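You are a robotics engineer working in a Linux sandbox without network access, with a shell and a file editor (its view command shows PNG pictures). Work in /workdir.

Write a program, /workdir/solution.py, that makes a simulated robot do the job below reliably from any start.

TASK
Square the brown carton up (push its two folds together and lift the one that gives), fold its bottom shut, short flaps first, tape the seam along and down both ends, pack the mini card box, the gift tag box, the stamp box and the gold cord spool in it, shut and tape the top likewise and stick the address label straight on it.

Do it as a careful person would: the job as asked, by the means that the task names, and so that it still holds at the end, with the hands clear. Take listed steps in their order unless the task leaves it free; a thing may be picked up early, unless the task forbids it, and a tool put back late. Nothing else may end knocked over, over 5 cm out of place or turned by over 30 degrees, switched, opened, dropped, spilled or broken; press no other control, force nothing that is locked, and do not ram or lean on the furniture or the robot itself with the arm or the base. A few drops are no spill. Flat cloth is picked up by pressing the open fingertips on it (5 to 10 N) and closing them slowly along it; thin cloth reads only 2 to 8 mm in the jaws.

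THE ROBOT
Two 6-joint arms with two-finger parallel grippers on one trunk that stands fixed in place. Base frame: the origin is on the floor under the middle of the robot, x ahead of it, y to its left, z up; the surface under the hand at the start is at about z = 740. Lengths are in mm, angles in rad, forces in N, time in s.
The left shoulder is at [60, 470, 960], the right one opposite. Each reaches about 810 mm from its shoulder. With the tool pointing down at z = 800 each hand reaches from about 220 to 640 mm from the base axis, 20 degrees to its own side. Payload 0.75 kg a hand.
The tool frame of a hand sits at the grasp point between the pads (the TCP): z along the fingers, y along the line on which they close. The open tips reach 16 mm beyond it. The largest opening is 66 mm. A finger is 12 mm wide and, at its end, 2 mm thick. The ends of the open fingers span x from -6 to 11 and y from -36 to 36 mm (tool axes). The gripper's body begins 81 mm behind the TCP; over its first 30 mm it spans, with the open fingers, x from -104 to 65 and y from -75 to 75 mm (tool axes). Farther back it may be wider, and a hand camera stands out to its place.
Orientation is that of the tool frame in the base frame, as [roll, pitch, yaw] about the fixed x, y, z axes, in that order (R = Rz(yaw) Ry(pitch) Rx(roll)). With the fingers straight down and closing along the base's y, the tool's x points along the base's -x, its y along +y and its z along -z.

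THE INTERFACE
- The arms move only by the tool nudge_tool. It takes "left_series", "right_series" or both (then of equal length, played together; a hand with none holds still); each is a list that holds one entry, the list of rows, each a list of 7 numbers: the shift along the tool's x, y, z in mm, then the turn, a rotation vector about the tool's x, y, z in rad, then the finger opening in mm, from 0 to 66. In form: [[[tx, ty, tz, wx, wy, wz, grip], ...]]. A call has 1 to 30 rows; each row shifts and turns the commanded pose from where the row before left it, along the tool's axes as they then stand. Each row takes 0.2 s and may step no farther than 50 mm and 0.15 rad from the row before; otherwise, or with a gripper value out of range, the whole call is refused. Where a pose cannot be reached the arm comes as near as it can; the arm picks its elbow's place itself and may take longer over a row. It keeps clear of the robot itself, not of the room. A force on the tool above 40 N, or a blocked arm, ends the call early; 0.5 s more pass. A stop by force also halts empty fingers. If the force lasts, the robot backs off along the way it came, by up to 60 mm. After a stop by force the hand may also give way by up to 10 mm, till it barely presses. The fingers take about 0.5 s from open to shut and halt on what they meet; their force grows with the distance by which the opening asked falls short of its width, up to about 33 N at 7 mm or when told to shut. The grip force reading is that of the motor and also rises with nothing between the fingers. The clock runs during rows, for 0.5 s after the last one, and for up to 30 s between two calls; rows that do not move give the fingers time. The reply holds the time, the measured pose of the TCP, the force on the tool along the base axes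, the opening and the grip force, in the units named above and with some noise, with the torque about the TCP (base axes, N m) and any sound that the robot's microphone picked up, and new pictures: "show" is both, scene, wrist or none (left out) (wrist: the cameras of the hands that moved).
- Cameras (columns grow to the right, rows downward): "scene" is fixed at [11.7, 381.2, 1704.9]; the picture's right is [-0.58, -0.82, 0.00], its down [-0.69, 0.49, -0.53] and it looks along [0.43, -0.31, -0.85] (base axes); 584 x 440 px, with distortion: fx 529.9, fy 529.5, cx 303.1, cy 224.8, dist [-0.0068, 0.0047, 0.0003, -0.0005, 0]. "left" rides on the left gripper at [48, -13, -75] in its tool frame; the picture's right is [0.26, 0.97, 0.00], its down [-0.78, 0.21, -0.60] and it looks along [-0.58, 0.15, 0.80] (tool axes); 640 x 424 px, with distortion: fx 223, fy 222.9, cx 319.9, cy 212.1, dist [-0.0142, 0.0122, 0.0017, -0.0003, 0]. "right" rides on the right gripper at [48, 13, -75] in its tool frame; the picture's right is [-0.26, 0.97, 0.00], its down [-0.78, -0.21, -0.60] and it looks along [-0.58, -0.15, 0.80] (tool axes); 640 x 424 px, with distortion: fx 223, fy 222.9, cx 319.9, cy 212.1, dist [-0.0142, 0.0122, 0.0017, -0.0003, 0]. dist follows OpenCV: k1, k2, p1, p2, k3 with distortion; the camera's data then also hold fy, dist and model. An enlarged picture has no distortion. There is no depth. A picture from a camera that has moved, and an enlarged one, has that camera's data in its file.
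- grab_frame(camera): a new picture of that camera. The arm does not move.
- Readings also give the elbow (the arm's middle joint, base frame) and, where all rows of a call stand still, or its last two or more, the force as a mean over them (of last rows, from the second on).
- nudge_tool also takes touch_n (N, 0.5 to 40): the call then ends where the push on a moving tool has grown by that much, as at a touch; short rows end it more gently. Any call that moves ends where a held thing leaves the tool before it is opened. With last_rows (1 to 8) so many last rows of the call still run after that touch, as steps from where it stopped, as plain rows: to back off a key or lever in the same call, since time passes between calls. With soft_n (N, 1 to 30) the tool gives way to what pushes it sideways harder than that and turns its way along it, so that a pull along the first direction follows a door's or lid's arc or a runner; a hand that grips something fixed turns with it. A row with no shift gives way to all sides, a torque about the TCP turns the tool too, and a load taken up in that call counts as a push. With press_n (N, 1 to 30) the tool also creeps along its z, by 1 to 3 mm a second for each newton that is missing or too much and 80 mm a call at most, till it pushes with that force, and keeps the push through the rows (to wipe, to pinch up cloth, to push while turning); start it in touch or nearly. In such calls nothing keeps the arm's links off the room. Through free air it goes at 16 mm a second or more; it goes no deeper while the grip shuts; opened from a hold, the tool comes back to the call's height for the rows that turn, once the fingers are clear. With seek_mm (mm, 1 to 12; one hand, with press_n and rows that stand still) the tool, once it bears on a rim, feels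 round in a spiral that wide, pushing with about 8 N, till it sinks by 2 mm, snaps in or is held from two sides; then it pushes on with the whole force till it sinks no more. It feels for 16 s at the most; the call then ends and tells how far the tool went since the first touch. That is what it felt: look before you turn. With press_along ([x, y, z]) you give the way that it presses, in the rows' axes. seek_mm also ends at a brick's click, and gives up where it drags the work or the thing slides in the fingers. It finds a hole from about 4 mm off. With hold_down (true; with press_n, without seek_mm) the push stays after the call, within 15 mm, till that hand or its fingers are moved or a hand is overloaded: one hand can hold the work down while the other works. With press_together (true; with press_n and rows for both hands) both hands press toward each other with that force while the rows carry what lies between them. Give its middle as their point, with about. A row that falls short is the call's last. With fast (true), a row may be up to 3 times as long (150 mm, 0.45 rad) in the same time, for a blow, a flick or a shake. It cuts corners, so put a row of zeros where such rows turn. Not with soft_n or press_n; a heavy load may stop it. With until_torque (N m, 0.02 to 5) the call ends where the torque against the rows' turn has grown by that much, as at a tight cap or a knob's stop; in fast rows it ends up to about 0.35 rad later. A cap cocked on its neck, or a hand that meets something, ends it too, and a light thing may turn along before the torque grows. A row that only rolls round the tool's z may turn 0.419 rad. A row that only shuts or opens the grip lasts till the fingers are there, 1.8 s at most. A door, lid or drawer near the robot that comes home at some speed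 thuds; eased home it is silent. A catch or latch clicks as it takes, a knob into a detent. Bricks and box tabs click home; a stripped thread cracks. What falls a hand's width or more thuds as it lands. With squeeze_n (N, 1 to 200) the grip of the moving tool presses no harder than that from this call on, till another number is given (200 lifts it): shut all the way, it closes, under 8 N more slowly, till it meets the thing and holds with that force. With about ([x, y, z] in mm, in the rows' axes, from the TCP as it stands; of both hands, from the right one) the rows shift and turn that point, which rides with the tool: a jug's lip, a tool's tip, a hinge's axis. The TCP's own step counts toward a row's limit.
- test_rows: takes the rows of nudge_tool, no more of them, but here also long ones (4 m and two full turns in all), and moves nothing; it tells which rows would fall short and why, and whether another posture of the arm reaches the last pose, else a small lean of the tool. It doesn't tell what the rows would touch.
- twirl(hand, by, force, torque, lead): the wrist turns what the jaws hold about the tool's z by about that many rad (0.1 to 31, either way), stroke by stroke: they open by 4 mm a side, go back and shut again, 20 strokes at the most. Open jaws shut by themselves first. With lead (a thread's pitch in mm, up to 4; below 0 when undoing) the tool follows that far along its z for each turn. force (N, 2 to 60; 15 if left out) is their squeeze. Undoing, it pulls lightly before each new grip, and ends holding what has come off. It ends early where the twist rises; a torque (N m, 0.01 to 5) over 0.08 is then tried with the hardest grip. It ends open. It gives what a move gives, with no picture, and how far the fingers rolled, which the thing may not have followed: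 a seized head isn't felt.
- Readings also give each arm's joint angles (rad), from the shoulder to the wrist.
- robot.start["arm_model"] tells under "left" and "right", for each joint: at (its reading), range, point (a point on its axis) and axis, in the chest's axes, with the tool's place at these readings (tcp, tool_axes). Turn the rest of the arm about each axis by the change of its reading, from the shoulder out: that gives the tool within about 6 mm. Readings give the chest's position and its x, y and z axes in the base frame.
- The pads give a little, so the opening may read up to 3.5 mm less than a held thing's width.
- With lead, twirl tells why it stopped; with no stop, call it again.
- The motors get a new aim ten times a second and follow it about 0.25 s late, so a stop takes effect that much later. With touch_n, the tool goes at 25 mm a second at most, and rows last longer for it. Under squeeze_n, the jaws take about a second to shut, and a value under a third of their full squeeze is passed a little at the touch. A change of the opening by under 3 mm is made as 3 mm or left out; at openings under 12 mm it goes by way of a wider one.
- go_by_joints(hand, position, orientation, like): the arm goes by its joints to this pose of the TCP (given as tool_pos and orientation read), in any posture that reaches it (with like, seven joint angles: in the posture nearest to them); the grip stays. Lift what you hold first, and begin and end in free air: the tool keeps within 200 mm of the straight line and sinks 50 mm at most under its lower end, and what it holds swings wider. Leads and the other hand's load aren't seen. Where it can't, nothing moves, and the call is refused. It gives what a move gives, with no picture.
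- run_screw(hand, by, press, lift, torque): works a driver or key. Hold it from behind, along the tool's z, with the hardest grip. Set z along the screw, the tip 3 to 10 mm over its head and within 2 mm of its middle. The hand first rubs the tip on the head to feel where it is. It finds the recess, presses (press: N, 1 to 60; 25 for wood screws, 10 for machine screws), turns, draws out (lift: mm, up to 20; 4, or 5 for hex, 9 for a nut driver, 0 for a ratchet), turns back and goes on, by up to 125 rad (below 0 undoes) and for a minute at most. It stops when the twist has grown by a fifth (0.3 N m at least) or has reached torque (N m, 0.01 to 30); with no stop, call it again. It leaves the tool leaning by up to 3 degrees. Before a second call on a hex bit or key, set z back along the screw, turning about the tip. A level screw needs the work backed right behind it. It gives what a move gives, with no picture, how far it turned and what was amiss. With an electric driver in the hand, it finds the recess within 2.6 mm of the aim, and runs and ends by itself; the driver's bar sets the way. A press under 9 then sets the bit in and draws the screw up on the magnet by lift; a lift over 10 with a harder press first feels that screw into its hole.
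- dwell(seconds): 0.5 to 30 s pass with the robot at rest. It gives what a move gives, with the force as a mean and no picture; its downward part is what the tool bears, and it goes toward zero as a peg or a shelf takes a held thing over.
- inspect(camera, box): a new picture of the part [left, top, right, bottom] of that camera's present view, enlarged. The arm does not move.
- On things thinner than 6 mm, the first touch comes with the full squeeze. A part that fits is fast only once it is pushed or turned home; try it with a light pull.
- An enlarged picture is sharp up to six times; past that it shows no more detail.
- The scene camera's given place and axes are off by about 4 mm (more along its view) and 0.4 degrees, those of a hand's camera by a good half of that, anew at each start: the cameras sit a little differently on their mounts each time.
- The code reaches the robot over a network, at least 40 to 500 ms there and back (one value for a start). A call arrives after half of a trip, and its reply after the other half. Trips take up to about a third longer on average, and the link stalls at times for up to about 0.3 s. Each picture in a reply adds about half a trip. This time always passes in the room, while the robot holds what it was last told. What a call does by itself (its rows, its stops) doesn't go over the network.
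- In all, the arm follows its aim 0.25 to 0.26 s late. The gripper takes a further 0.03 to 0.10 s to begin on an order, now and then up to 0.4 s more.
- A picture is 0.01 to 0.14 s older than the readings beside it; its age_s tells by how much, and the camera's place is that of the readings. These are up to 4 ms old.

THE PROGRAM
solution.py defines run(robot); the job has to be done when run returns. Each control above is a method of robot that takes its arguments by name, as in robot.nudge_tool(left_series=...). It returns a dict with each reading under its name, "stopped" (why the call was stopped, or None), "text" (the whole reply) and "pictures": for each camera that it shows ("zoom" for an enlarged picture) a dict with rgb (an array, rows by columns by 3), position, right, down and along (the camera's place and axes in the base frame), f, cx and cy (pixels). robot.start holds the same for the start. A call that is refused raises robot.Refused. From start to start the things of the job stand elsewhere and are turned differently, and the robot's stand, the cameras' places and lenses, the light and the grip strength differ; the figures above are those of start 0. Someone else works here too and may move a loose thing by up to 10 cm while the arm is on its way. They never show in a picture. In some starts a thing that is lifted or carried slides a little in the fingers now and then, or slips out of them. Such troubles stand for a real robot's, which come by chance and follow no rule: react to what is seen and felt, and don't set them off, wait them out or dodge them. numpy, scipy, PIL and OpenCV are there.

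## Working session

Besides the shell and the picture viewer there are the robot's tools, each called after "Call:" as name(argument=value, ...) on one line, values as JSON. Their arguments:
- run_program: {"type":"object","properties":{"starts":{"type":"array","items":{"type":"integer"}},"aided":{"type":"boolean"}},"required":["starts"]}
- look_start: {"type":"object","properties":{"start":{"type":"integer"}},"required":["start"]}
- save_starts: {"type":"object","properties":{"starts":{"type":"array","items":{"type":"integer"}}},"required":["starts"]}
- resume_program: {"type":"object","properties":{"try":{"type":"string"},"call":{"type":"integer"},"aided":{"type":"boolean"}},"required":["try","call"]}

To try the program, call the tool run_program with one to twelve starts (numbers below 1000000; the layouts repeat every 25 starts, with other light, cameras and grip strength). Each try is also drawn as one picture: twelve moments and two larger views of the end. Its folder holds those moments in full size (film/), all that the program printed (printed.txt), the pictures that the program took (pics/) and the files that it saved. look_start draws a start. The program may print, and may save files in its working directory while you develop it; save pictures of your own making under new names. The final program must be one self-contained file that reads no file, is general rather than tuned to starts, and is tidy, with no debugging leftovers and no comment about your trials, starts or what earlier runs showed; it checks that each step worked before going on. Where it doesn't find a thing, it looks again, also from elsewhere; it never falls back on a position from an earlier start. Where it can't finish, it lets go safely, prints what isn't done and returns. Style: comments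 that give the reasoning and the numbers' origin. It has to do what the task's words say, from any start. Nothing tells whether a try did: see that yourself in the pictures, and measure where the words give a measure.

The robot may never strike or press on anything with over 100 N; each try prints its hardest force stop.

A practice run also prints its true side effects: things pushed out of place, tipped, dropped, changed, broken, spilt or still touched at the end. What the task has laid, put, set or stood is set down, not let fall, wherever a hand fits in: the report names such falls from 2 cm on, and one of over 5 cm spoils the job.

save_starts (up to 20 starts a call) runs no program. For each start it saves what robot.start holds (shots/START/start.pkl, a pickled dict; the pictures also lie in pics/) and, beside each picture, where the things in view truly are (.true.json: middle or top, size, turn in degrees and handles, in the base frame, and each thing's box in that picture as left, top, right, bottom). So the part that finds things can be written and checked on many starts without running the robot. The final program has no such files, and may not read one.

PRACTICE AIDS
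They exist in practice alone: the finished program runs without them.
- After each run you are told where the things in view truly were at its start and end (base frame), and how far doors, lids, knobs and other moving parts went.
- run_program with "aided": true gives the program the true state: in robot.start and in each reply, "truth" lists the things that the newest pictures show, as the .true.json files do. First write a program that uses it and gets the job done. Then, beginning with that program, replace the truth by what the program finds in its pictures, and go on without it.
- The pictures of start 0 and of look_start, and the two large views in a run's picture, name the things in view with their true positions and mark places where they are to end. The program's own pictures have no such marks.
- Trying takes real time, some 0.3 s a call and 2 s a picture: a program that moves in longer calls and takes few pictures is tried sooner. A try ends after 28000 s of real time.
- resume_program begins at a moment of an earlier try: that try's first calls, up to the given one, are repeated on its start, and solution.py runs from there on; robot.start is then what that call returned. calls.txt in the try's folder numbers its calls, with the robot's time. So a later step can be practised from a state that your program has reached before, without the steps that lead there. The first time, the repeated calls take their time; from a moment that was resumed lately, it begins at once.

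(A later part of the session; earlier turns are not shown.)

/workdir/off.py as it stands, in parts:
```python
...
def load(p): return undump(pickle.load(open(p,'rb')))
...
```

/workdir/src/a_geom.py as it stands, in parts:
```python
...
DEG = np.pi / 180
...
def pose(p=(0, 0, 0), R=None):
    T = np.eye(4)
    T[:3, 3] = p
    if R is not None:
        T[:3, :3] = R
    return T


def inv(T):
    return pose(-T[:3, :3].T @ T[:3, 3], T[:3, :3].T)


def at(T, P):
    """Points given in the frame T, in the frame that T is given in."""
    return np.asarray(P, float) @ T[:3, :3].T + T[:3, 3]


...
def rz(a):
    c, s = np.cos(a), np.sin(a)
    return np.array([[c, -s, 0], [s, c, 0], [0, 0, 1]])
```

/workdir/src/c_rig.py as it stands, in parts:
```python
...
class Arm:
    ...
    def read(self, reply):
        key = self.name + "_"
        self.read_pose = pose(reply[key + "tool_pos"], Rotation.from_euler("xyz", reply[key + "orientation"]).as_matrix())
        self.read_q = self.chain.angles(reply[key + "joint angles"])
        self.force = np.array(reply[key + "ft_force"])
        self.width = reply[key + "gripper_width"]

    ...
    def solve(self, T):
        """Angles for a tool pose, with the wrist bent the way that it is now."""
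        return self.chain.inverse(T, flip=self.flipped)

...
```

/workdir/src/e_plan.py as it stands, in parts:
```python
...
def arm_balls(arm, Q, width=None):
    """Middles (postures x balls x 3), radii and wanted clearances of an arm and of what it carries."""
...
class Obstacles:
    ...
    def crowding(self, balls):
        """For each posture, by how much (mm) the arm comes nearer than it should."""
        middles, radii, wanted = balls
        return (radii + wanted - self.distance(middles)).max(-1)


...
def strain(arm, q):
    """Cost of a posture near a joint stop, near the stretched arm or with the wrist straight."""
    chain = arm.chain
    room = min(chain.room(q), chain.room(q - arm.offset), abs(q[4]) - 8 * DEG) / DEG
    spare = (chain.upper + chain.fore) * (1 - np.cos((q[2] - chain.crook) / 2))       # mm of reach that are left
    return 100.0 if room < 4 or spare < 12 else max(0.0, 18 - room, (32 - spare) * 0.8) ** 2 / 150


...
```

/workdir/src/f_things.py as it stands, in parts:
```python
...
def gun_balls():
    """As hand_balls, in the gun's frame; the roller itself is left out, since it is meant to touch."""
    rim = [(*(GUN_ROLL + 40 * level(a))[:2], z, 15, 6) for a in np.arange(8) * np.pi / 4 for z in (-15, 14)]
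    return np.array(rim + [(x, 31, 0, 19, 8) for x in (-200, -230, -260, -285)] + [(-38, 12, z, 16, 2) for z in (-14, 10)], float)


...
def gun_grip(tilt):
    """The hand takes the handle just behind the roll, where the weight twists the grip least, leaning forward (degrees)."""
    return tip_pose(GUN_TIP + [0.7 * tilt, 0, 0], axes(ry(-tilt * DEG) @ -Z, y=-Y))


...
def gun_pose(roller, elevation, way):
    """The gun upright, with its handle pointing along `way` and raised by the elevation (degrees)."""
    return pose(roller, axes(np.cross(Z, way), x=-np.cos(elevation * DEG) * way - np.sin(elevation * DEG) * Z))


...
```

Call:
resume_program(try="050_start10", call=399, aided=true)

```text
start 10: the program ran to its end; ended at 774 s after 59 calls; force stops 3, the hardest at 40 N; side effects: swap front top is still touched; picture: runs/051_start10/film.png
truly, at the start (base frame, mm): brown carton middle [498.0, 40.0, 742.0], turned -90.0 degrees; mini card box middle [588.0, 295.0, 761.0], turned -88.0 degrees; brown carton inside top [453.0, 40.0, 823.0], turned -90.0 degrees; gift tag box middle [498.0, 290.0, 758.0], turned -93.0 degrees; stamp box middle [410.0, 338.0, 759.0], turned -86.0 degrees; gold cord spool middle [410.0, 243.0, 761.0], turned 90.0 degrees; address label middle [447.0, -495.0, 815.0], turned -90.0 degrees; goods tray middle [498.0, 295.0, 745.0], turned -90.0 degrees; brown carton back bottom flap middle [407.0, -120.0, 751.0], turned to 0.0 degrees (shut 90.0, open 0.0); brown carton right bottom flap middle [411.0, -150.0, 745.0], turned to -0.0 degrees (shut 90.0, open 0.0); brown carton front bottom flap middle [407.0, 40.0, 742.0], turned to 0.0 degrees (shut 90.0, open 0.0); brown carton left bottom flap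 middle [411.0, 70.0, 748.0], turned to 0.0 degrees (shut 90.0, open 0.0); brown carton back wall middle [498.0, -120.0, 751.0], turned to 178.0 degrees (shut 90.0, open 0.0); brown carton right wall middle [498.0, -150.0, 745.0], turned to 2.0 degrees (shut 90.0, open 0.0); brown carton left wall middle [498.0, 70.0, 748.0], turned to 2.0 degrees (shut 90.0, open 0.0); brown carton back top flap middle [589.0, -120.0, 751.0], turned to 0.0 degrees (shut 90.0, open 0.0)
truly, at the end (base frame, mm): brown carton middle [481.0, 30.0, 792.0], turned -37.0 degrees; mini card box middle [428.0, 15.0, 764.0], turned -34.0 degrees; gift tag box middle [379.0, -43.0, 761.0], turned 144.0 degrees; stamp box middle [453.0, -106.0, 762.0], turned -34.0 degrees; gold cord spool middle [503.0, -49.0, 764.0], turned -157.0 degrees; address label middle [447.0, -495.0, 815.0], turned -90.0 degrees; brown carton front top flap middle [474.0, 20.0, 882.0], turned to 17.0 degrees (shut 90.0, open 0.0); brown carton left top flap middle [375.0, 7.0, 846.0], turned to 80.7 degrees (shut 90.0, open 0.0); brown carton back top flap middle [385.0, -100.0, 884.0], turned to 2.9 degrees (shut 90.0, open 0.0); brown carton left wall middle [342.0, 31.0, 792.0], turned to 89.9 degrees (shut 90.0, open 0.0); brown carton right top flap middle [490.0, -78.0, 846.0], turned to 80.9 degrees (shut 90.0, open 0.0); brown carton back wall middle [383.0, -102.0, 792.0], turned to 90.1 degrees (shut 90.0, open 0.0); brown carton front bottom flap middle [457.0, -3.0, 742.0], turned to 90.0 degrees (shut 90.0, open 0.0); brown carton left bottom flap middle [375.0, 6.0, 745.0], turned to 89.7 degrees (shut 90.0, open 0.0); brown carton back bottom flap middle [408.0, -69.0, 742.0], turned to 90.0 degrees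 (shut 90.0, open 0.0); brown carton right bottom flap middle [489.0, -78.0, 745.0], turned to 89.7 degrees (shut 90.0, open 0.0)
truly, parts that move: brown carton back bottom flap turns from 90 (shut) to 0 (open) degrees: 0 at the start, 0 to 90.2 on the way, 90 at the end; brown carton right bottom flap turns from 90 (shut) to 0 (open) degrees: -0 at the start, -0 to 89.9 on the way, 89.7 at the end; brown carton front bottom flap turns from 90 (shut) to 0 (open) degrees: 0 at the start, 0 to 90.2 on the way, 90 at the end; brown carton left bottom flap turns from 90 (shut) to 0 (open) degrees: 0 at the start, 0 to 89.9 on the way, 89.7 at the end; brown carton back wall turns from 90 (shut) to 0 (open) degrees: 178 at the start, 87.8 to 178 on the way, 90.1 at the end; brown carton right wall turns from 90 (shut) to 0 (open) degrees: 2 at the start, 2 to 92.2 on the way, 89.9 at the end; brown carton left wall turns from 90 (shut) to 0 (open) degrees: 2 at the start, 2 to 92.2 on the way, 89.9 at the end; brown carton back top flap turns from 90 (shut) to 0 (open) degrees: 0 at the start, -44.6 to 19.1 on the way, 2.9 at the end

swung [427] K[412 -56 792] hd -32 up[0 0 57] skew 88 F0[80,-21,80,-23] F1[?,?,90,90] |l d[-3 -3 0] w0 |r d[-2 1 2] w36
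== checkpoint swung2 at call 427, t=733.1
   bend 0.95 (1,z[-0.21 -0.66 -0.72] y[ 0.31  0.66 -0.69],0,64) (3,z[ 0.18  0.75 -0.64] y[-0.98  0.09 -0.17],0,64)
a-12 [431] K[413 -56 793] hd -32 up[0 0 57] skew 88 F0[80,-8,80,-12] F1[?,90,?,90] |l d[9 8 -3] w0 |r d[0 -2 -3] w0
a8 [433] K[414 -56 793] hd -33 up[0 0 57] skew 89 F0[80,6,80,6] F1[?,90,?,90] |l d[22 18 -1] w0 |r d[0 -3 -3] w0
a25 [435] K[413 -56 792] hd -34 up[0 0 57] skew 90 F0[81,17,81,17] F1[?,90,?,90] |l d[31 22 8] w0 |r d[-1 -7 -3] w0
a45 [437] K[427 -46 792] hd -38 up[0 0 57] skew 90 F0[82,19,82,19] F1[?,90,?,90] |l d[61 43 17] w0 |r d[-3 -9 0] w0
   [call 438] stopped in row 2 (right hand): the force on the tool passed its limit at 40 N (the readings are from after the stop); the commanded pose is now the measured one
stopped: stopped in row 2 (right hand): the force on the tool passed its limit at 40 N (the readings are from after the stop); the commanded pose is now the measured one
a65 [441] K[431 -42 792] hd -40 up[0 0 57] skew 90 F0[82,12,82,18] F1[?,90,?,90] |l d[4 4 1] w0 |r d[-1 0 0] w0
   [call 442] stopped in row 10 (right hand): the force on the tool passed its limit at 40 N (the readings are from after the stop); the commanded pose is now the measured one
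stopped: stopped in row 10 (right hand): the force on the tool passed its limit at 40 N (the readings are from after the stop); the commanded pose is now the measured one
a80 [445] K[442 -28 792] hd -43 up[0 0 57] skew 90 F0[80,5,80,6] F1[?,90,90,90] |l d[2 2 1] w0 |r d[0 0 0] w0
   [call 446] stopped in row 10 (right hand): the force on the tool passed its limit at 40 N (the readings are from after the stop); the commanded pose is now the measured one
stopped: stopped in row 10 (right hand): the force on the tool passed its limit at 40 N (the readings are from after the stop); the commanded pose is now the measured one
a92 [449] K[445 -25 792] hd -44 up[0 0 57] skew 90 F0[80,3,80,3] F1[90,90,90,90] |l d[0 -1 2] w0 |r d[0 0 0] w0
held [451] K[445 -25 792] hd -44 up[0 0 57] skew 90 F0[80,3,80,3] F1[90,90,90,90] |l d[0 -1 2] w0 |r d[0 0 0] w0
left off [454] K[445 -25 792] hd -45 up[0 0 57] skew 90 F0[80,3,80,3] F1[90,90,90,90] |l d[1 -1 5] w0 |r d[0 1 2] w0
fork [458] K[432 -36 792] hd -36 up[0 0 57] skew 90 F0[81,17,81,3] F1[90,90,90,90] |l d[39 10 50] w38 |r d[-2 0 2] w0
== checkpoint held2 at call 458, t=773.5
```

```bash
cd /workdir && cut -c1-150 runs/051_start10/printed.txt | head -14
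```

```text
   bend 1.53 (2,z[-0.15 -0.48 -0.86] y[-0.78  0.59 -0.2 ],20,64) (0,z[ 0.2   0.5  -0.84] y[-0.78  0.6   0.17],20,64)
a10 [403] K[393 51 792] hd -92 up[0 0 57] skew 88 F0[9,-21,11,-23] F1[90,90,90,?] |l d[4 7 0] w0 |r d[3 -4 -1] w0
a35 [405] K[393 51 792] hd -92 up[0 0 57] skew 88 F0[32,-21,33,-23] F1[90,90,90,?] |l d[7 9 1] w0 |r d[9 -8 2] w0
a60 [407] K[393 51 792] hd -92 up[0 0 57] skew 88 F0[57,-21,57,-23] F1[90,90,90,?] |l d[8 5 4] w0 |r d[9 -3 8] w0
a90 [409] K[393 51 792] hd -92 up[0 0 57] skew 88 F0[93,-21,88,-23] F1[90,90,90,?] |l d[5 -3 7] w0 |r d[5 4 11] w0
a110 [411] K[393 52 792] hd -92 up[0 0 57] skew 88 F0[118,?,109,-23] F1[90,90,90,90] |l d[1 -7 9] w0 |r d[2 6 11] w0
a122 [413] K[393 52 792] hd -92 up[0 0 57] skew 88 F0[134,?,126,-23] F1[90,90,90,90] |l d[-2 -6 6] w0 |r d[-1 6 7] w0
a133 [415] K[393 51 792] hd -92 up[0 0 57] skew 88 F0[135,-21,135,?] F1[90,90,90,90] |l d[-4 -9 8] w0 |r d[-1 15 16] w0
held [417] K[393 51 792] hd -92 up[0 0 57] skew 88 F0[135,-21,135,?] F1[90,90,90,90] |l d[-4 -9 8] w0 |r d[-1 15 16] w0
creased [419] K[393 51 792] hd -92 up[0 0 57] skew 88 F0[80,-21,80,-23] F1[90,?,90,90] |l d[0 0 0] w0 |r d[-1 1 1] w0
== checkpoint short2 at call 419, t=713.0
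   grip left 1 1.95 (20,-40,1)
   grip left 3 12.00 None
   grip right 1 12.00 None
```

```bash
cd /workdir
cat > t4.py <<'E'
exec(open('/workdir/fake.py').read())
job=load('runs/050_start10/ck_packed.pkl')['job']; job.rig.__class__=FakeRig
R=job.rig.right; R.flipped=True; job.grip=gun_grip(0); R.grip=22
R.carried=np.c_[at(inv(job.grip),gun_balls()[:,:3]),gun_balls()[:,3:]]
job.things={k:job.things[k] for k in ('table','stand','leaflet')}
stops=[(145,25,102),(145,-45,108),(125,-8,108),(100,12,100),(20,12,95),(-40,12,80),(-108,12,50),(-145,10,35),(-140,-52,30),(-128,-52,60),(-170,-50,55)]
for top in (846,925):
  print('top',top)
  for x in (380,410,440,470):
    row=''
    for y in (-120,-80,-40,0,40,80,120):
        best=[]
        for hd in range(-70,-9,5):
            S=pose([x,y,top],rz(hd*DEG))
            Q=np.array([R.solve(gun_pose(at(S,[a,0,u]),e,-S[:3,0])@job.grip) for a,u,e in stops])
            c=max(strain(R,q) for q in Q)+max(0,Obstacles([b for v in job.things.values() for b in v]).crowding(arm_balls(R,Q)).max())/3
            best.append((c,hd))
        ok=[h for c,h in best if c<0.7]; c,h=min(best)
        row+=' %4d:%4.1f@%3d[%s]'%(y,min(c,99),h,'%3d..%3d'%(ok[0],ok[-1]) if ok else '        ')
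    print(x,row)
E
python3 t4.py
```

```text
top 846
380  -120: 1.5@-70[        ]  -80: 2.9@-55[        ]  -40: 2.9@-45[        ]    0: 2.9@-40[        ]   40: 2.9@-30[        ]   80: 2.9@-25[        ]  120: 3.0@-25[        ]
410  -120: 0.0@-65[-70..-65]  -80: 0.8@-65[        ]  -40: 2.9@-30[        ]    0: 2.9@-40[        ]   40: 2.9@-30[        ]   80: 3.0@-25[        ]  120: 3.2@-25[        ]
440  -120: 0.0@-60[-70..-60]  -80: 0.2@-60[-60..-60]  -40: 1.8@-55[        ]    0: 2.9@-25[        ]   40: 2.9@-30[        ]   80: 3.0@-30[        ]  120: 3.6@-30[        ]
470  -120: 0.0@-60[-65..-50]  -80: 0.0@-50[-60..-50]  -40: 0.0@-50[-55..-50]    0: 0.8@-50[        ]   40: 2.9@-45[        ]   80: 3.3@-30[        ]  120:99.0@-70[        ]
top 925
380  -120: 0.0@-70[-70..-10]  -80: 0.0@-60[-65..-10]  -40: 0.0@-55[-60..-10]    0: 0.0@-45[-50..-10]   40: 0.0@-15[-45..-15]   80: 0.1@-20[-40..-15]  120: 0.5@-20[-30..-20]
410  -120: 0.0@-70[-70..-10]  -80: 0.0@-60[-65..-10]  -40: 0.0@-55[-60..-10]    0: 0.0@-25[-50..-15]   40: 0.0@-20[-45..-20]   80: 0.3@-35[-40..-20]  120: 0.9@-25[        ]
440  -120: 0.0@-65[-70..-15]  -80: 0.0@-60[-65..-15]  -40: 0.0@-55[-60..-20]    0: 0.0@-25[-50..-20]   40: 0.1@-25[-45..-25]   80: 0.6@-35[-35..-25]  120:99.0@-70[        ]
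470  -120: 0.0@-65[-70..-20]  -80: 0.0@-60[-65..-20]  -40: 0.0@-30[-55..-25]    0: 0.0@-30[-50..-25]   40: 0.3@-30[-45..-30]   80: 0.8@-30[        ]  120:99.0@-70[        ]
```

```bash
cd /workdir; ls; wc -l src/*; cat b.sh
```

```text
b.sh
build.py
calfit.py
calmod.py
design.py
dry.py
dv.py
fake.py
mont.py
off.py
pics
runs
sagfit.py
sagfit2.py
shots
solution.py
src
start0
t1.py
t2.py
t3.py
t4.py
v
  107 src/a_geom.py
   89 src/b_kin.py
  258 src/c_rig.py
  165 src/d_cal.py
  187 src/e_plan.py
  117 src/f_things.py
  518 src/h_job.py
   34 src/x_cal.py
   75 src/x_dev.py
   19 src/x_exp.py
   10 src/x_main.py
   32 src/x_sag.py
   70 src/x_truth.py
 1681 total
python3 build.py a_geom.py b_kin.py c_rig.py d_cal.py e_plan.py f_things.py h_job.py x_dev.py x_truth.py x_exp.py x_main.py
```

```bash
cd /workdir; cat src/a_geom.py src/b_kin.py src/c_rig.py
```

```text
import copy

import cv2
import numpy as np
from scipy import ndimage
from scipy.optimize import least_squares
from scipy.spatial.distance import cdist
from scipy.spatial.transform import Rotation

# ---------------------------------------------------------------------------
# Geometry. A pose is a 4 x 4 matrix in the base frame; lengths are in mm.
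# ---------------------------------------------------------------------------
X, Y, Z = np.eye(3)
DEG = np.pi / 180
HANDS = ("left", "right")


class Trouble(Exception):
    """A step that could not be done."""


def unit(v):
    v = np.asarray(v, float)
    return v / np.linalg.norm(v)


def rot(v):
    """Matrix of a rotation vector."""
    return cv2.Rodrigues(np.asarray(v, float).reshape(3, 1))[0]


def rotvec(R):
    return Rotation.from_matrix(R).as_rotvec()


def pose(p=(0, 0, 0), R=None):
    T = np.eye(4)
    T[:3, 3] = p
    if R is not None:
        T[:3, :3] = R
    return T


def inv(T):
    return pose(-T[:3, :3].T @ T[:3, 3], T[:3, :3].T)


def at(T, P):
    """Points given in the frame T, in the frame that T is given in."""
    return np.asarray(P, float) @ T[:3, :3].T + T[:3, 3]


def shifted(T, d):
    return pose(d) @ T


def turn_about(point, v):
    R = rot(v)
    return pose(np.asarray(point, float) - R @ point, R)


def axes(z, x=None, y=None):
    """Rotation with this z axis and with x (or y) as near as can be to the given way."""
    z = unit(z)
    if x is not None:
        x = unit(np.asarray(x, float) - z * (z @ x))
        return np.column_stack([x, np.cross(z, x), z])
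    y = unit(np.asarray(y, float) - z * (z @ y))
    return np.column_stack([np.cross(y, z), y, z])


def blend(A, B, s):
    R = A[:3, :3] @ rot(s * rotvec(A[:3, :3].T @ B[:3, :3]))
    return pose(A[:3, 3] + s * (B[:3, 3] - A[:3, 3]), R)


def gap(A, B):
    """Distance and angle between two poses."""
    return np.linalg.norm(A[:3, 3] - B[:3, 3]), np.linalg.norm(rotvec(A[:3, :3].T @ B[:3, :3]))


def wrap(a):
    return (a + np.pi) % (2 * np.pi) - np.pi


def heading(v):
    return np.arctan2(v[1], v[0])


def level(angle):
    return np.array([np.cos(angle), np.sin(angle), 0.0])


def rx(a):
    c, s = np.cos(a), np.sin(a)
    return np.array([[1, 0, 0], [0, c, -s], [0, s, c]])


def ry(a):
    c, s = np.cos(a), np.sin(a)
    return np.array([[c, 0, s], [0, 1, 0], [-s, 0, c]])


def rz(a):
    c, s = np.cos(a), np.sin(a)
    return np.array([[c, -s, 0], [s, c, 0], [0, 0, 1]])


class Chain:
    """One arm: waist, shoulder, elbow and a wrist whose three axes meet in a point.

    Its angles are those of the readings without the unused third one; waist, forearm roll and
    tool roll are signed so that the same formulas serve both arms.
    """

    def __init__(self, model, chest):
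        used = [0, 1, 3, 4, 5, 6]
        point = np.array(model["point"])[used] + chest
        self.side = 1 if point[0][1] > 0 else -1
        self.sign = np.array([-self.side, 1, 1, -self.side, 1, -self.side])
        self.limit = np.sort(np.array(model["range"])[used] * self.sign[:, None], axis=1)
        self.shoulder = point[1]
        upper = point[2] - point[1]
        self.upper = np.linalg.norm(upper)
        self.fore = np.linalg.norm(point[4] - point[2])
        self.hand = np.linalg.norm(np.array(model["tcp"]) + chest - point[4])
        q = self.angles(model["at"])
        self.crook = np.arctan2(upper @ level(q[0]), upper[2]) - q[1]

    def angles(self, reading):
        return np.array(reading)[[0, 1, 3, 4, 5, 6]] * self.sign

    def reading(self, q):
        return np.insert(q * self.sign, 2, 0.0).tolist()

    def links(self, q):
        """Elbow, wrist, the six joint axes and the tool's pose."""
        R0 = rz(q[0])
        elbow = self.shoulder + self.upper * (R0 @ ry(q[1] + self.crook)[:, 2])
        R2 = R0 @ ry(q[1] + q[2])
        wrist = elbow + self.fore * R2[:, 2]
        R4 = R2 @ rz(q[3]) @ ry(q[4])
        R = R4 @ rz(q[5])
        joint_axes = np.array([Z, R0[:, 1], R0[:, 1], R2[:, 2], R4[:, 1], R[:, 2]])
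        return elbow, wrist, joint_axes, pose(wrist + self.hand * R[:, 2], R)

    def forward(self, q):
        return self.links(q)[3]

    def jacobian(self, q):
        elbow, wrist, a, T = self.links(q)
        arms = T[:3, 3] - np.array([self.shoulder, self.shoulder, elbow, wrist, wrist, wrist])
        return np.vstack([np.cross(a, arms).T, a.T])

    def inverse(self, T, near=None, flip=None):
        """Angles for a tool pose (elbow up); a pose out of reach gives the stretched arm.

        Of the two wrist postures it takes the one nearer to `near`, or the one named by `flip`.
        """
        w = T[:3, 3] - self.hand * T[:3, 2] - self.shoulder
        waist = np.arctan2(w[1], w[0])
        d = np.linalg.norm(w)
        bend = np.arccos(np.clip((d * d - self.upper ** 2 - self.fore ** 2) / (2 * self.upper * self.fore), -1, 1))
        lean = np.arctan2(np.hypot(w[0], w[1]), w[2]) - np.arctan2(
            self.fore * np.sin(bend), self.upper + self.fore * np.cos(bend))
        M = (rz(waist) @ ry(lean + bend)).T @ T[:3, :3]
        found = []
        for s in ((1, -1) if flip is None else (-1,) if flip else (1,)):
            q = np.array([waist, lean - self.crook, bend + self.crook, np.arctan2(s * M[1, 2], s * M[0, 2]),
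                          s * np.arccos(np.clip(M[2, 2], -1, 1)), np.arctan2(s * M[2, 1], -s * M[2, 0])])
            if near is not None:
                q[[3, 5]] = near[[3, 5]] + wrap(q[[3, 5]] - near[[3, 5]])
            found.append(q)
        return found[0] if near is None else min(found, key=lambda q: np.abs(q - near).sum())

    def weight(self, q, load=None):
        """Torque of gravity about each joint (N m); load is (kg, point in the tool frame)."""
        elbow, wrist, a, T = self.links(q)
        s = self.shoulder
        # Masses (kg) of an arm of this build, each with the last joint that carries it.
        parts = [(0.8, s + 0.7 * (elbow - s), 1), (0.8, elbow + 0.35 * (wrist - elbow), 2),
                 (0.3, elbow + 0.85 * (wrist - elbow), 3), (0.4, wrist + 45 * T[:3, 2], 4),
                 (0.7, wrist + 115 * T[:3, 2] - 10 * T[:3, 0], 5)]
        if load is not None:
            parts.append((load[0], at(T, load[1]), 5))
        pivots = np.array([s, s, elbow, wrist, wrist, wrist])
        torque = np.zeros(6)
        for mass, centre, last in parts:
            d = centre - pivots[:last + 1]
            torque[:last + 1] += 9.81e-3 * mass * (d[:, 0] * a[:last + 1, 1] - d[:, 1] * a[:last + 1, 0])
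        return torque

    def room(self, q):
        """How far (rad) the angles are from the nearest joint stop or from the stretched arm."""
        return min((q - self.limit[:, 0]).min(), (self.limit[:, 1] - q).min(), q[2] - self.crook - 0.05)


# ---------------------------------------------------------------------------
# Pictures and motion.
# ---------------------------------------------------------------------------
TABLE = 740.0
ROW_S = 0.2
OPEN = 66.0
# The soft joints yield to torque (rad per N m) and trail their command by their friction (rad).
JOINT_GIVE = np.array([0.13, 0.13, 0.12, 0.9, 0.7, 2.0]) * DEG
JOINT_YIELD = np.array([0.75, 0.28, 0.25, 0.9, 0.7, 2.5]) * DEG
JOINT_DRAG = np.array([0.27, 0.6, 0.48, 0.12, 0.13, 0.28]) * DEG


def camera_pose(picture):
    u, _, vt = np.linalg.svd(np.column_stack([picture["right"], picture["down"], picture["along"]]))
    return pose(picture["position"], u @ vt)


class View:
    """A picture without distortion and the pose of its camera (x right, y down, z along)."""

    def __init__(self, picture, T, name):
        self.T, self.name = T, name
        self.f, self.centre = float(picture["f"]), np.array([picture["cx"], picture["cy"]]) - 0.5   # counted from pixel middles
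        self.rgb = np.ascontiguousarray(picture["rgb"])
        if picture.get("dist") is not None:
            K = np.array([[self.f, 0, self.centre[0]], [0, picture["fy"], self.centre[1]], [0, 0, 1]])
            even = K.copy()
            even[1, 1] = self.f
            maps = cv2.initUndistortRectifyMap(K, np.array(picture["dist"], float), None, even, self.rgb.shape[1::-1], cv2.CV_32FC1)
            self.rgb = cv2.remap(self.rgb, *maps, cv2.INTER_CUBIC, borderMode=cv2.BORDER_REPLICATE)
        self.size = np.array(self.rgb.shape[1::-1])

    @property
    def eye(self):
        return self.T[:3, 3]

    def project(self, P):
        Q = (np.asarray(P, float) - self.eye) @ self.T[:3, :3]
        return self.f * Q[..., :2] / np.maximum(Q[..., 2:], 1.0) + self.centre

    def rays(self, uv):
        xy = (np.asarray(uv, float) - self.centre) / self.f
        d = np.concatenate([xy, np.ones_like(xy[..., :1])], -1) @ self.T[:3, :3].T
        return d / np.linalg.norm(d, axis=-1, keepdims=True)

    def hit(self, uv, height):
        """Where the rays of these pixels cross a level plane."""
        d = self.rays(uv)
        return self.eye + d * ((height - self.eye[2]) / np.minimum(d[..., 2:], -1e-3))

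    def holds(self, uv, margin=2):
        return ((uv >= margin) & (uv <= self.size - 1 - margin)).all(-1)


def sample(image, uv):
    """Values of an image at pixel places of any array shape."""
    flat = np.clip(uv, -9, 9999).astype(np.float32).reshape(-1, 2)
    n = len(flat)
    grid = np.concatenate([flat, np.zeros((-n % 512, 2), np.float32)]).reshape(-1, 512, 2)
    values = cv2.remap(image, grid, None, cv2.INTER_LINEAR)
    return values.reshape(-1, *image.shape[2:])[:n].reshape(uv.shape[:-1] + image.shape[2:])


class Arm:
    """What is known of one arm. `aim` is where the tool should truly be, `command` what the robot holds."""

    def __init__(self, name, start):
        self.name = name
        self.chain = Chain(start["arm_model"][name], np.array(start["chest position"]))
        self.offset = np.zeros(6)       # true minus read joint angles, from the calibration
        self.mount = np.eye(4)          # the camera's true pose in its stated pose
        self.load = None                # mass (kg) and middle (tool frame) of what the hand holds
        self.carried = None             # balls that cover it
        self.flipped = False            # whether the wrist is bent backward
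        self.grip = OPEN
        self.read(start)
        self.resume()

    def read(self, reply):
        key = self.name + "_"
        self.read_pose = pose(reply[key + "tool_pos"], Rotation.from_euler("xyz", reply[key + "orientation"]).as_matrix())
        self.read_q = self.chain.angles(reply[key + "joint angles"])
        self.force = np.array(reply[key + "ft_force"])
        self.width = reply[key + "gripper_width"]

    def resume(self):
        """Go on from where the arm stands, as the robot does after a stop."""
        self.aim_q = self.q
        self.command = self.read_pose
        self.drag = np.zeros(6)
        self.bias = np.zeros(6)

    @property
    def q(self):
        return self.read_q + self.offset

    @property
    def now(self):
        return self.chain.forward(self.q)

    @property
    def aim(self):
        return self.chain.forward(self.aim_q)

    def solve(self, T):
        """Angles for a tool pose, with the wrist bent the way that it is now."""
        return self.chain.inverse(T, flip=self.flipped)

    def order(self, q):
        """The pose to command so that the joints truly come to q, in spite of sag and friction."""
        self.drag = np.clip(self.drag + 4 * (q - self.aim_q), -JOINT_DRAG, JOINT_DRAG)
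        self.bias = self.bias * np.exp(-np.abs(q - self.aim_q).max())
        self.aim_q = q
        own = self.chain.weight(q)
        sag = JOINT_GIVE * own + JOINT_YIELD * (self.chain.weight(q, self.load) - own)
        return self.chain.forward(q - self.offset - sag + self.drag + self.bias)

    def pressing(self, T, force, point=(0, 0, 16)):
        """The aim that leaves the tool at T while this point of it pushes with the force (N, base frame)."""
        q = self.solve(T)
        torque = self.chain.jacobian(q).T @ np.r_[force, np.cross(T[:3, :3] @ point, force)] / 1000
        return self.chain.forward(q + JOINT_YIELD * torque)

    def row(self, q):
        step = inv(self.command) @ self.order(q)
        shift, turn = step[:3, 3], rotvec(step[:3, :3])
        cut = min(1.0, 49.0 / (np.linalg.norm(shift) + 1e-9), 0.147 / (np.linalg.norm(turn) + 1e-9))
        shift, turn = np.round(shift * cut, 1), np.round(turn * cut, 3)
        self.command = self.command @ pose(shift, rot(turn))
        return shift.tolist() + turn.tolist() + [float(self.grip)]


class Rig:
    """The robot, moved and seen in true coordinates."""

    def __init__(self, robot):
        self.robot = robot
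        self.arms = {h: Arm(h, robot.start) for h in HANDS}
        self.left, self.right = self.arms["left"], self.arms["right"]
        self.lenses = {c: {k: v for k, v in p.items() if k != "rgb"} | {"size": p["rgb"].shape[1::-1]}
                       for c, p in robot.start["pictures"].items()}
        self.scene_pose = camera_pose(self.lenses["scene"])
        for h, arm in self.arms.items():
            arm.camera = inv(arm.read_pose) @ camera_pose(self.lenses[h])

    def call(self, control, **arguments):
        reply = getattr(self.robot, control)(**arguments)
        for h, arm in self.arms.items():
            if h + "_tool_pos" in reply:
                arm.read(reply)
        return reply

    def camera(self, name):
        if name == "scene":
            return self.scene_pose
        arm = self.arms[name]
        return arm.now @ arm.camera @ arm.mount

    def look(self, name, points=None, margin=1.15):
        """A picture; with points, enlarged (6 times at most) so that it just shows them."""
        T, lens = self.camera(name), self.lenses[name]
        if points is not None:
            Q = at(inv(T), points).reshape(-1, 3)
            uv = lens["f"] * Q[:, :2] / np.maximum(Q[:, 2:], 1.0) + [lens["cx"], lens["cy"]]
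            size = np.array(lens["size"], float)
            low, high = np.clip(uv.min(0), 0, size), np.clip(uv.max(0), 0, size)
            half = size / 2 * np.clip(((high - low) / size).max() * margin, 1 / 6, 1)
            if half[0] < 0.45 * size[0]:
                middle = np.clip((low + high) / 2, half, size - half)
                box = np.round(np.r_[middle - half, middle + half]).astype(int).tolist()
                return View(self.call("inspect", camera=name, box=box)["pictures"]["zoom"], T, name)
        return View(self.call("grab_frame", camera=name)["pictures"][name], T, name)

    def play(self, joints, **options):
        """Run the arms through these true joint angles, one row each. Tells whether all rows ran."""
        count = len(next(iter(joints.values())))
        for first in range(0, count, 30):
            series = {h + "_series": [[self.arms[h].row(q) for q in qs[first:first + 30]]] for h, qs in joints.items()}
            reply = self.call("nudge_tool", **series, **options)
            if reply["stopped"] or "out of reach" in reply["text"]:
                print("stopped:", reply["stopped"] or "out of reach")
                for h in joints:
                    self.arms[h].resume()
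                    self.jump(h, self.arms[h].q)
                return False
        return True

    def move(self, speed=150.0, spin=0.6, rest=0, squeeze=None, **paths):
        """Straight moves through the given poses; both hands pass their poses at the same moments."""
        paths = {h: [self.arms[h].aim] + (list(p) if isinstance(p, list) else [p]) for h, p in paths.items()}
        legs = max(len(p) for p in paths.values())
        paths = {h: p + p[-1:] * (legs - len(p)) for h, p in paths.items()}
        steps = np.array([[gap(a, b) for a, b in zip(p, p[1:])] for p in paths.values()]).max(0)
        clock = np.r_[0, np.cumsum(np.maximum((steps / [speed, spin]).max(1), 1e-3))]
        # Every corner of a long leg gets a row of its own; short legs are run through.
        marks = [0.0]
        for a, b in zip(clock, clock[1:]):
            if b - marks[-1] > 0.6 * ROW_S or b == clock[-1]:
                marks += np.linspace(marks[-1], b, int(np.ceil((b - marks[-1]) / ROW_S - 0.05)) + 1 or 2)[1:].tolist() or [b]
        joints = {}
        for h, path in paths.items():
            chain, q, joints[h] = self.arms[h].chain, self.arms[h].aim_q, []
            for t in marks[1:] + marks[-1:] * rest:
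                k = min(np.searchsorted(clock, t - 1e-9) - 1, legs - 2)
                q = chain.inverse(blend(path[k], path[k + 1], (t - clock[k]) / (clock[k + 1] - clock[k])), q)
                joints[h].append(q)
        return self.play(joints, **({} if squeeze is None else {"squeeze_n": squeeze}))

    def rows_of(self, pace=0.45, **ways):
        """Postures, one a row, that take the arms through these true joint angles and end together."""
        joints = {}
        for h, way in ways.items():
            arm, joints[h] = self.arms[h], []
            for a, b in zip([arm.aim_q] + way, way):
                poses = [arm.chain.forward(k) for k in np.linspace(a, b, 9)]
                far, turn = np.array([gap(*pair) for pair in zip(poses, poses[1:])]).max(0) * 8
                count = max(np.abs(b - a).max() / (2 * pace * ROW_S), far / (100 * pace), turn / (0.3 * pace))
                joints[h] += list(np.linspace(a, b, int(count) + 3)[1:])
        count = max(len(qs) for qs in joints.values()) + 1
        return {h: qs + qs[-1:] * (count - len(qs)) for h, qs in joints.items()}

    def jump(self, hand, q):
        """Let the robot plan the way to these true joint angles; this may change the wrist posture."""
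        arm = self.arms[hand]
        arm.bias = np.zeros(6)
        T = arm.order(q)
        try:
            reply = self.call("go_by_joints", hand=hand, position=T[:3, 3].tolist(), like=arm.chain.reading(q - arm.offset),
                              orientation=Rotation.from_matrix(T[:3, :3]).as_euler("xyz").tolist())
        except self.robot.Refused as refusal:
            reply = {"stopped": str(refusal)}
        if reply["stopped"]:
            print("stopped:", reply["stopped"])
            arm.resume()
            return False
        arm.command = T
        arm.aim_q = arm.chain.inverse(arm.aim, arm.q)
        return True

    def settle(self, *hands, tolerance=1.2, tries=3):
        """In free air, trim the commands till the tools stand at their aims."""
        for _ in range(tries):
            late = [self.arms[h] for h in hands if gap(self.arms[h].now, self.arms[h].aim) @ np.array([1, 100]) > tolerance + 0.5]
            if not late:
                return
            for arm in late:
                error = arm.aim_q - arm.q
                error[np.abs(error) < 0.0012] = 0
                arm.bias = arm.bias + 0.8 * error
                arm.drag = np.where(error == 0, arm.drag, np.sign(error) * JOINT_DRAG)
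            self.play({arm.name: [arm.aim_q] * 3 for arm in late})

    def fingers(self, squeeze=None, rows=4, **widths):
        for h, width in widths.items():
            self.arms[h].grip = width
        self.play({h: [self.arms[h].aim_q] * rows for h in widths}, **({} if squeeze is None else {"squeeze_n": squeeze}))
```

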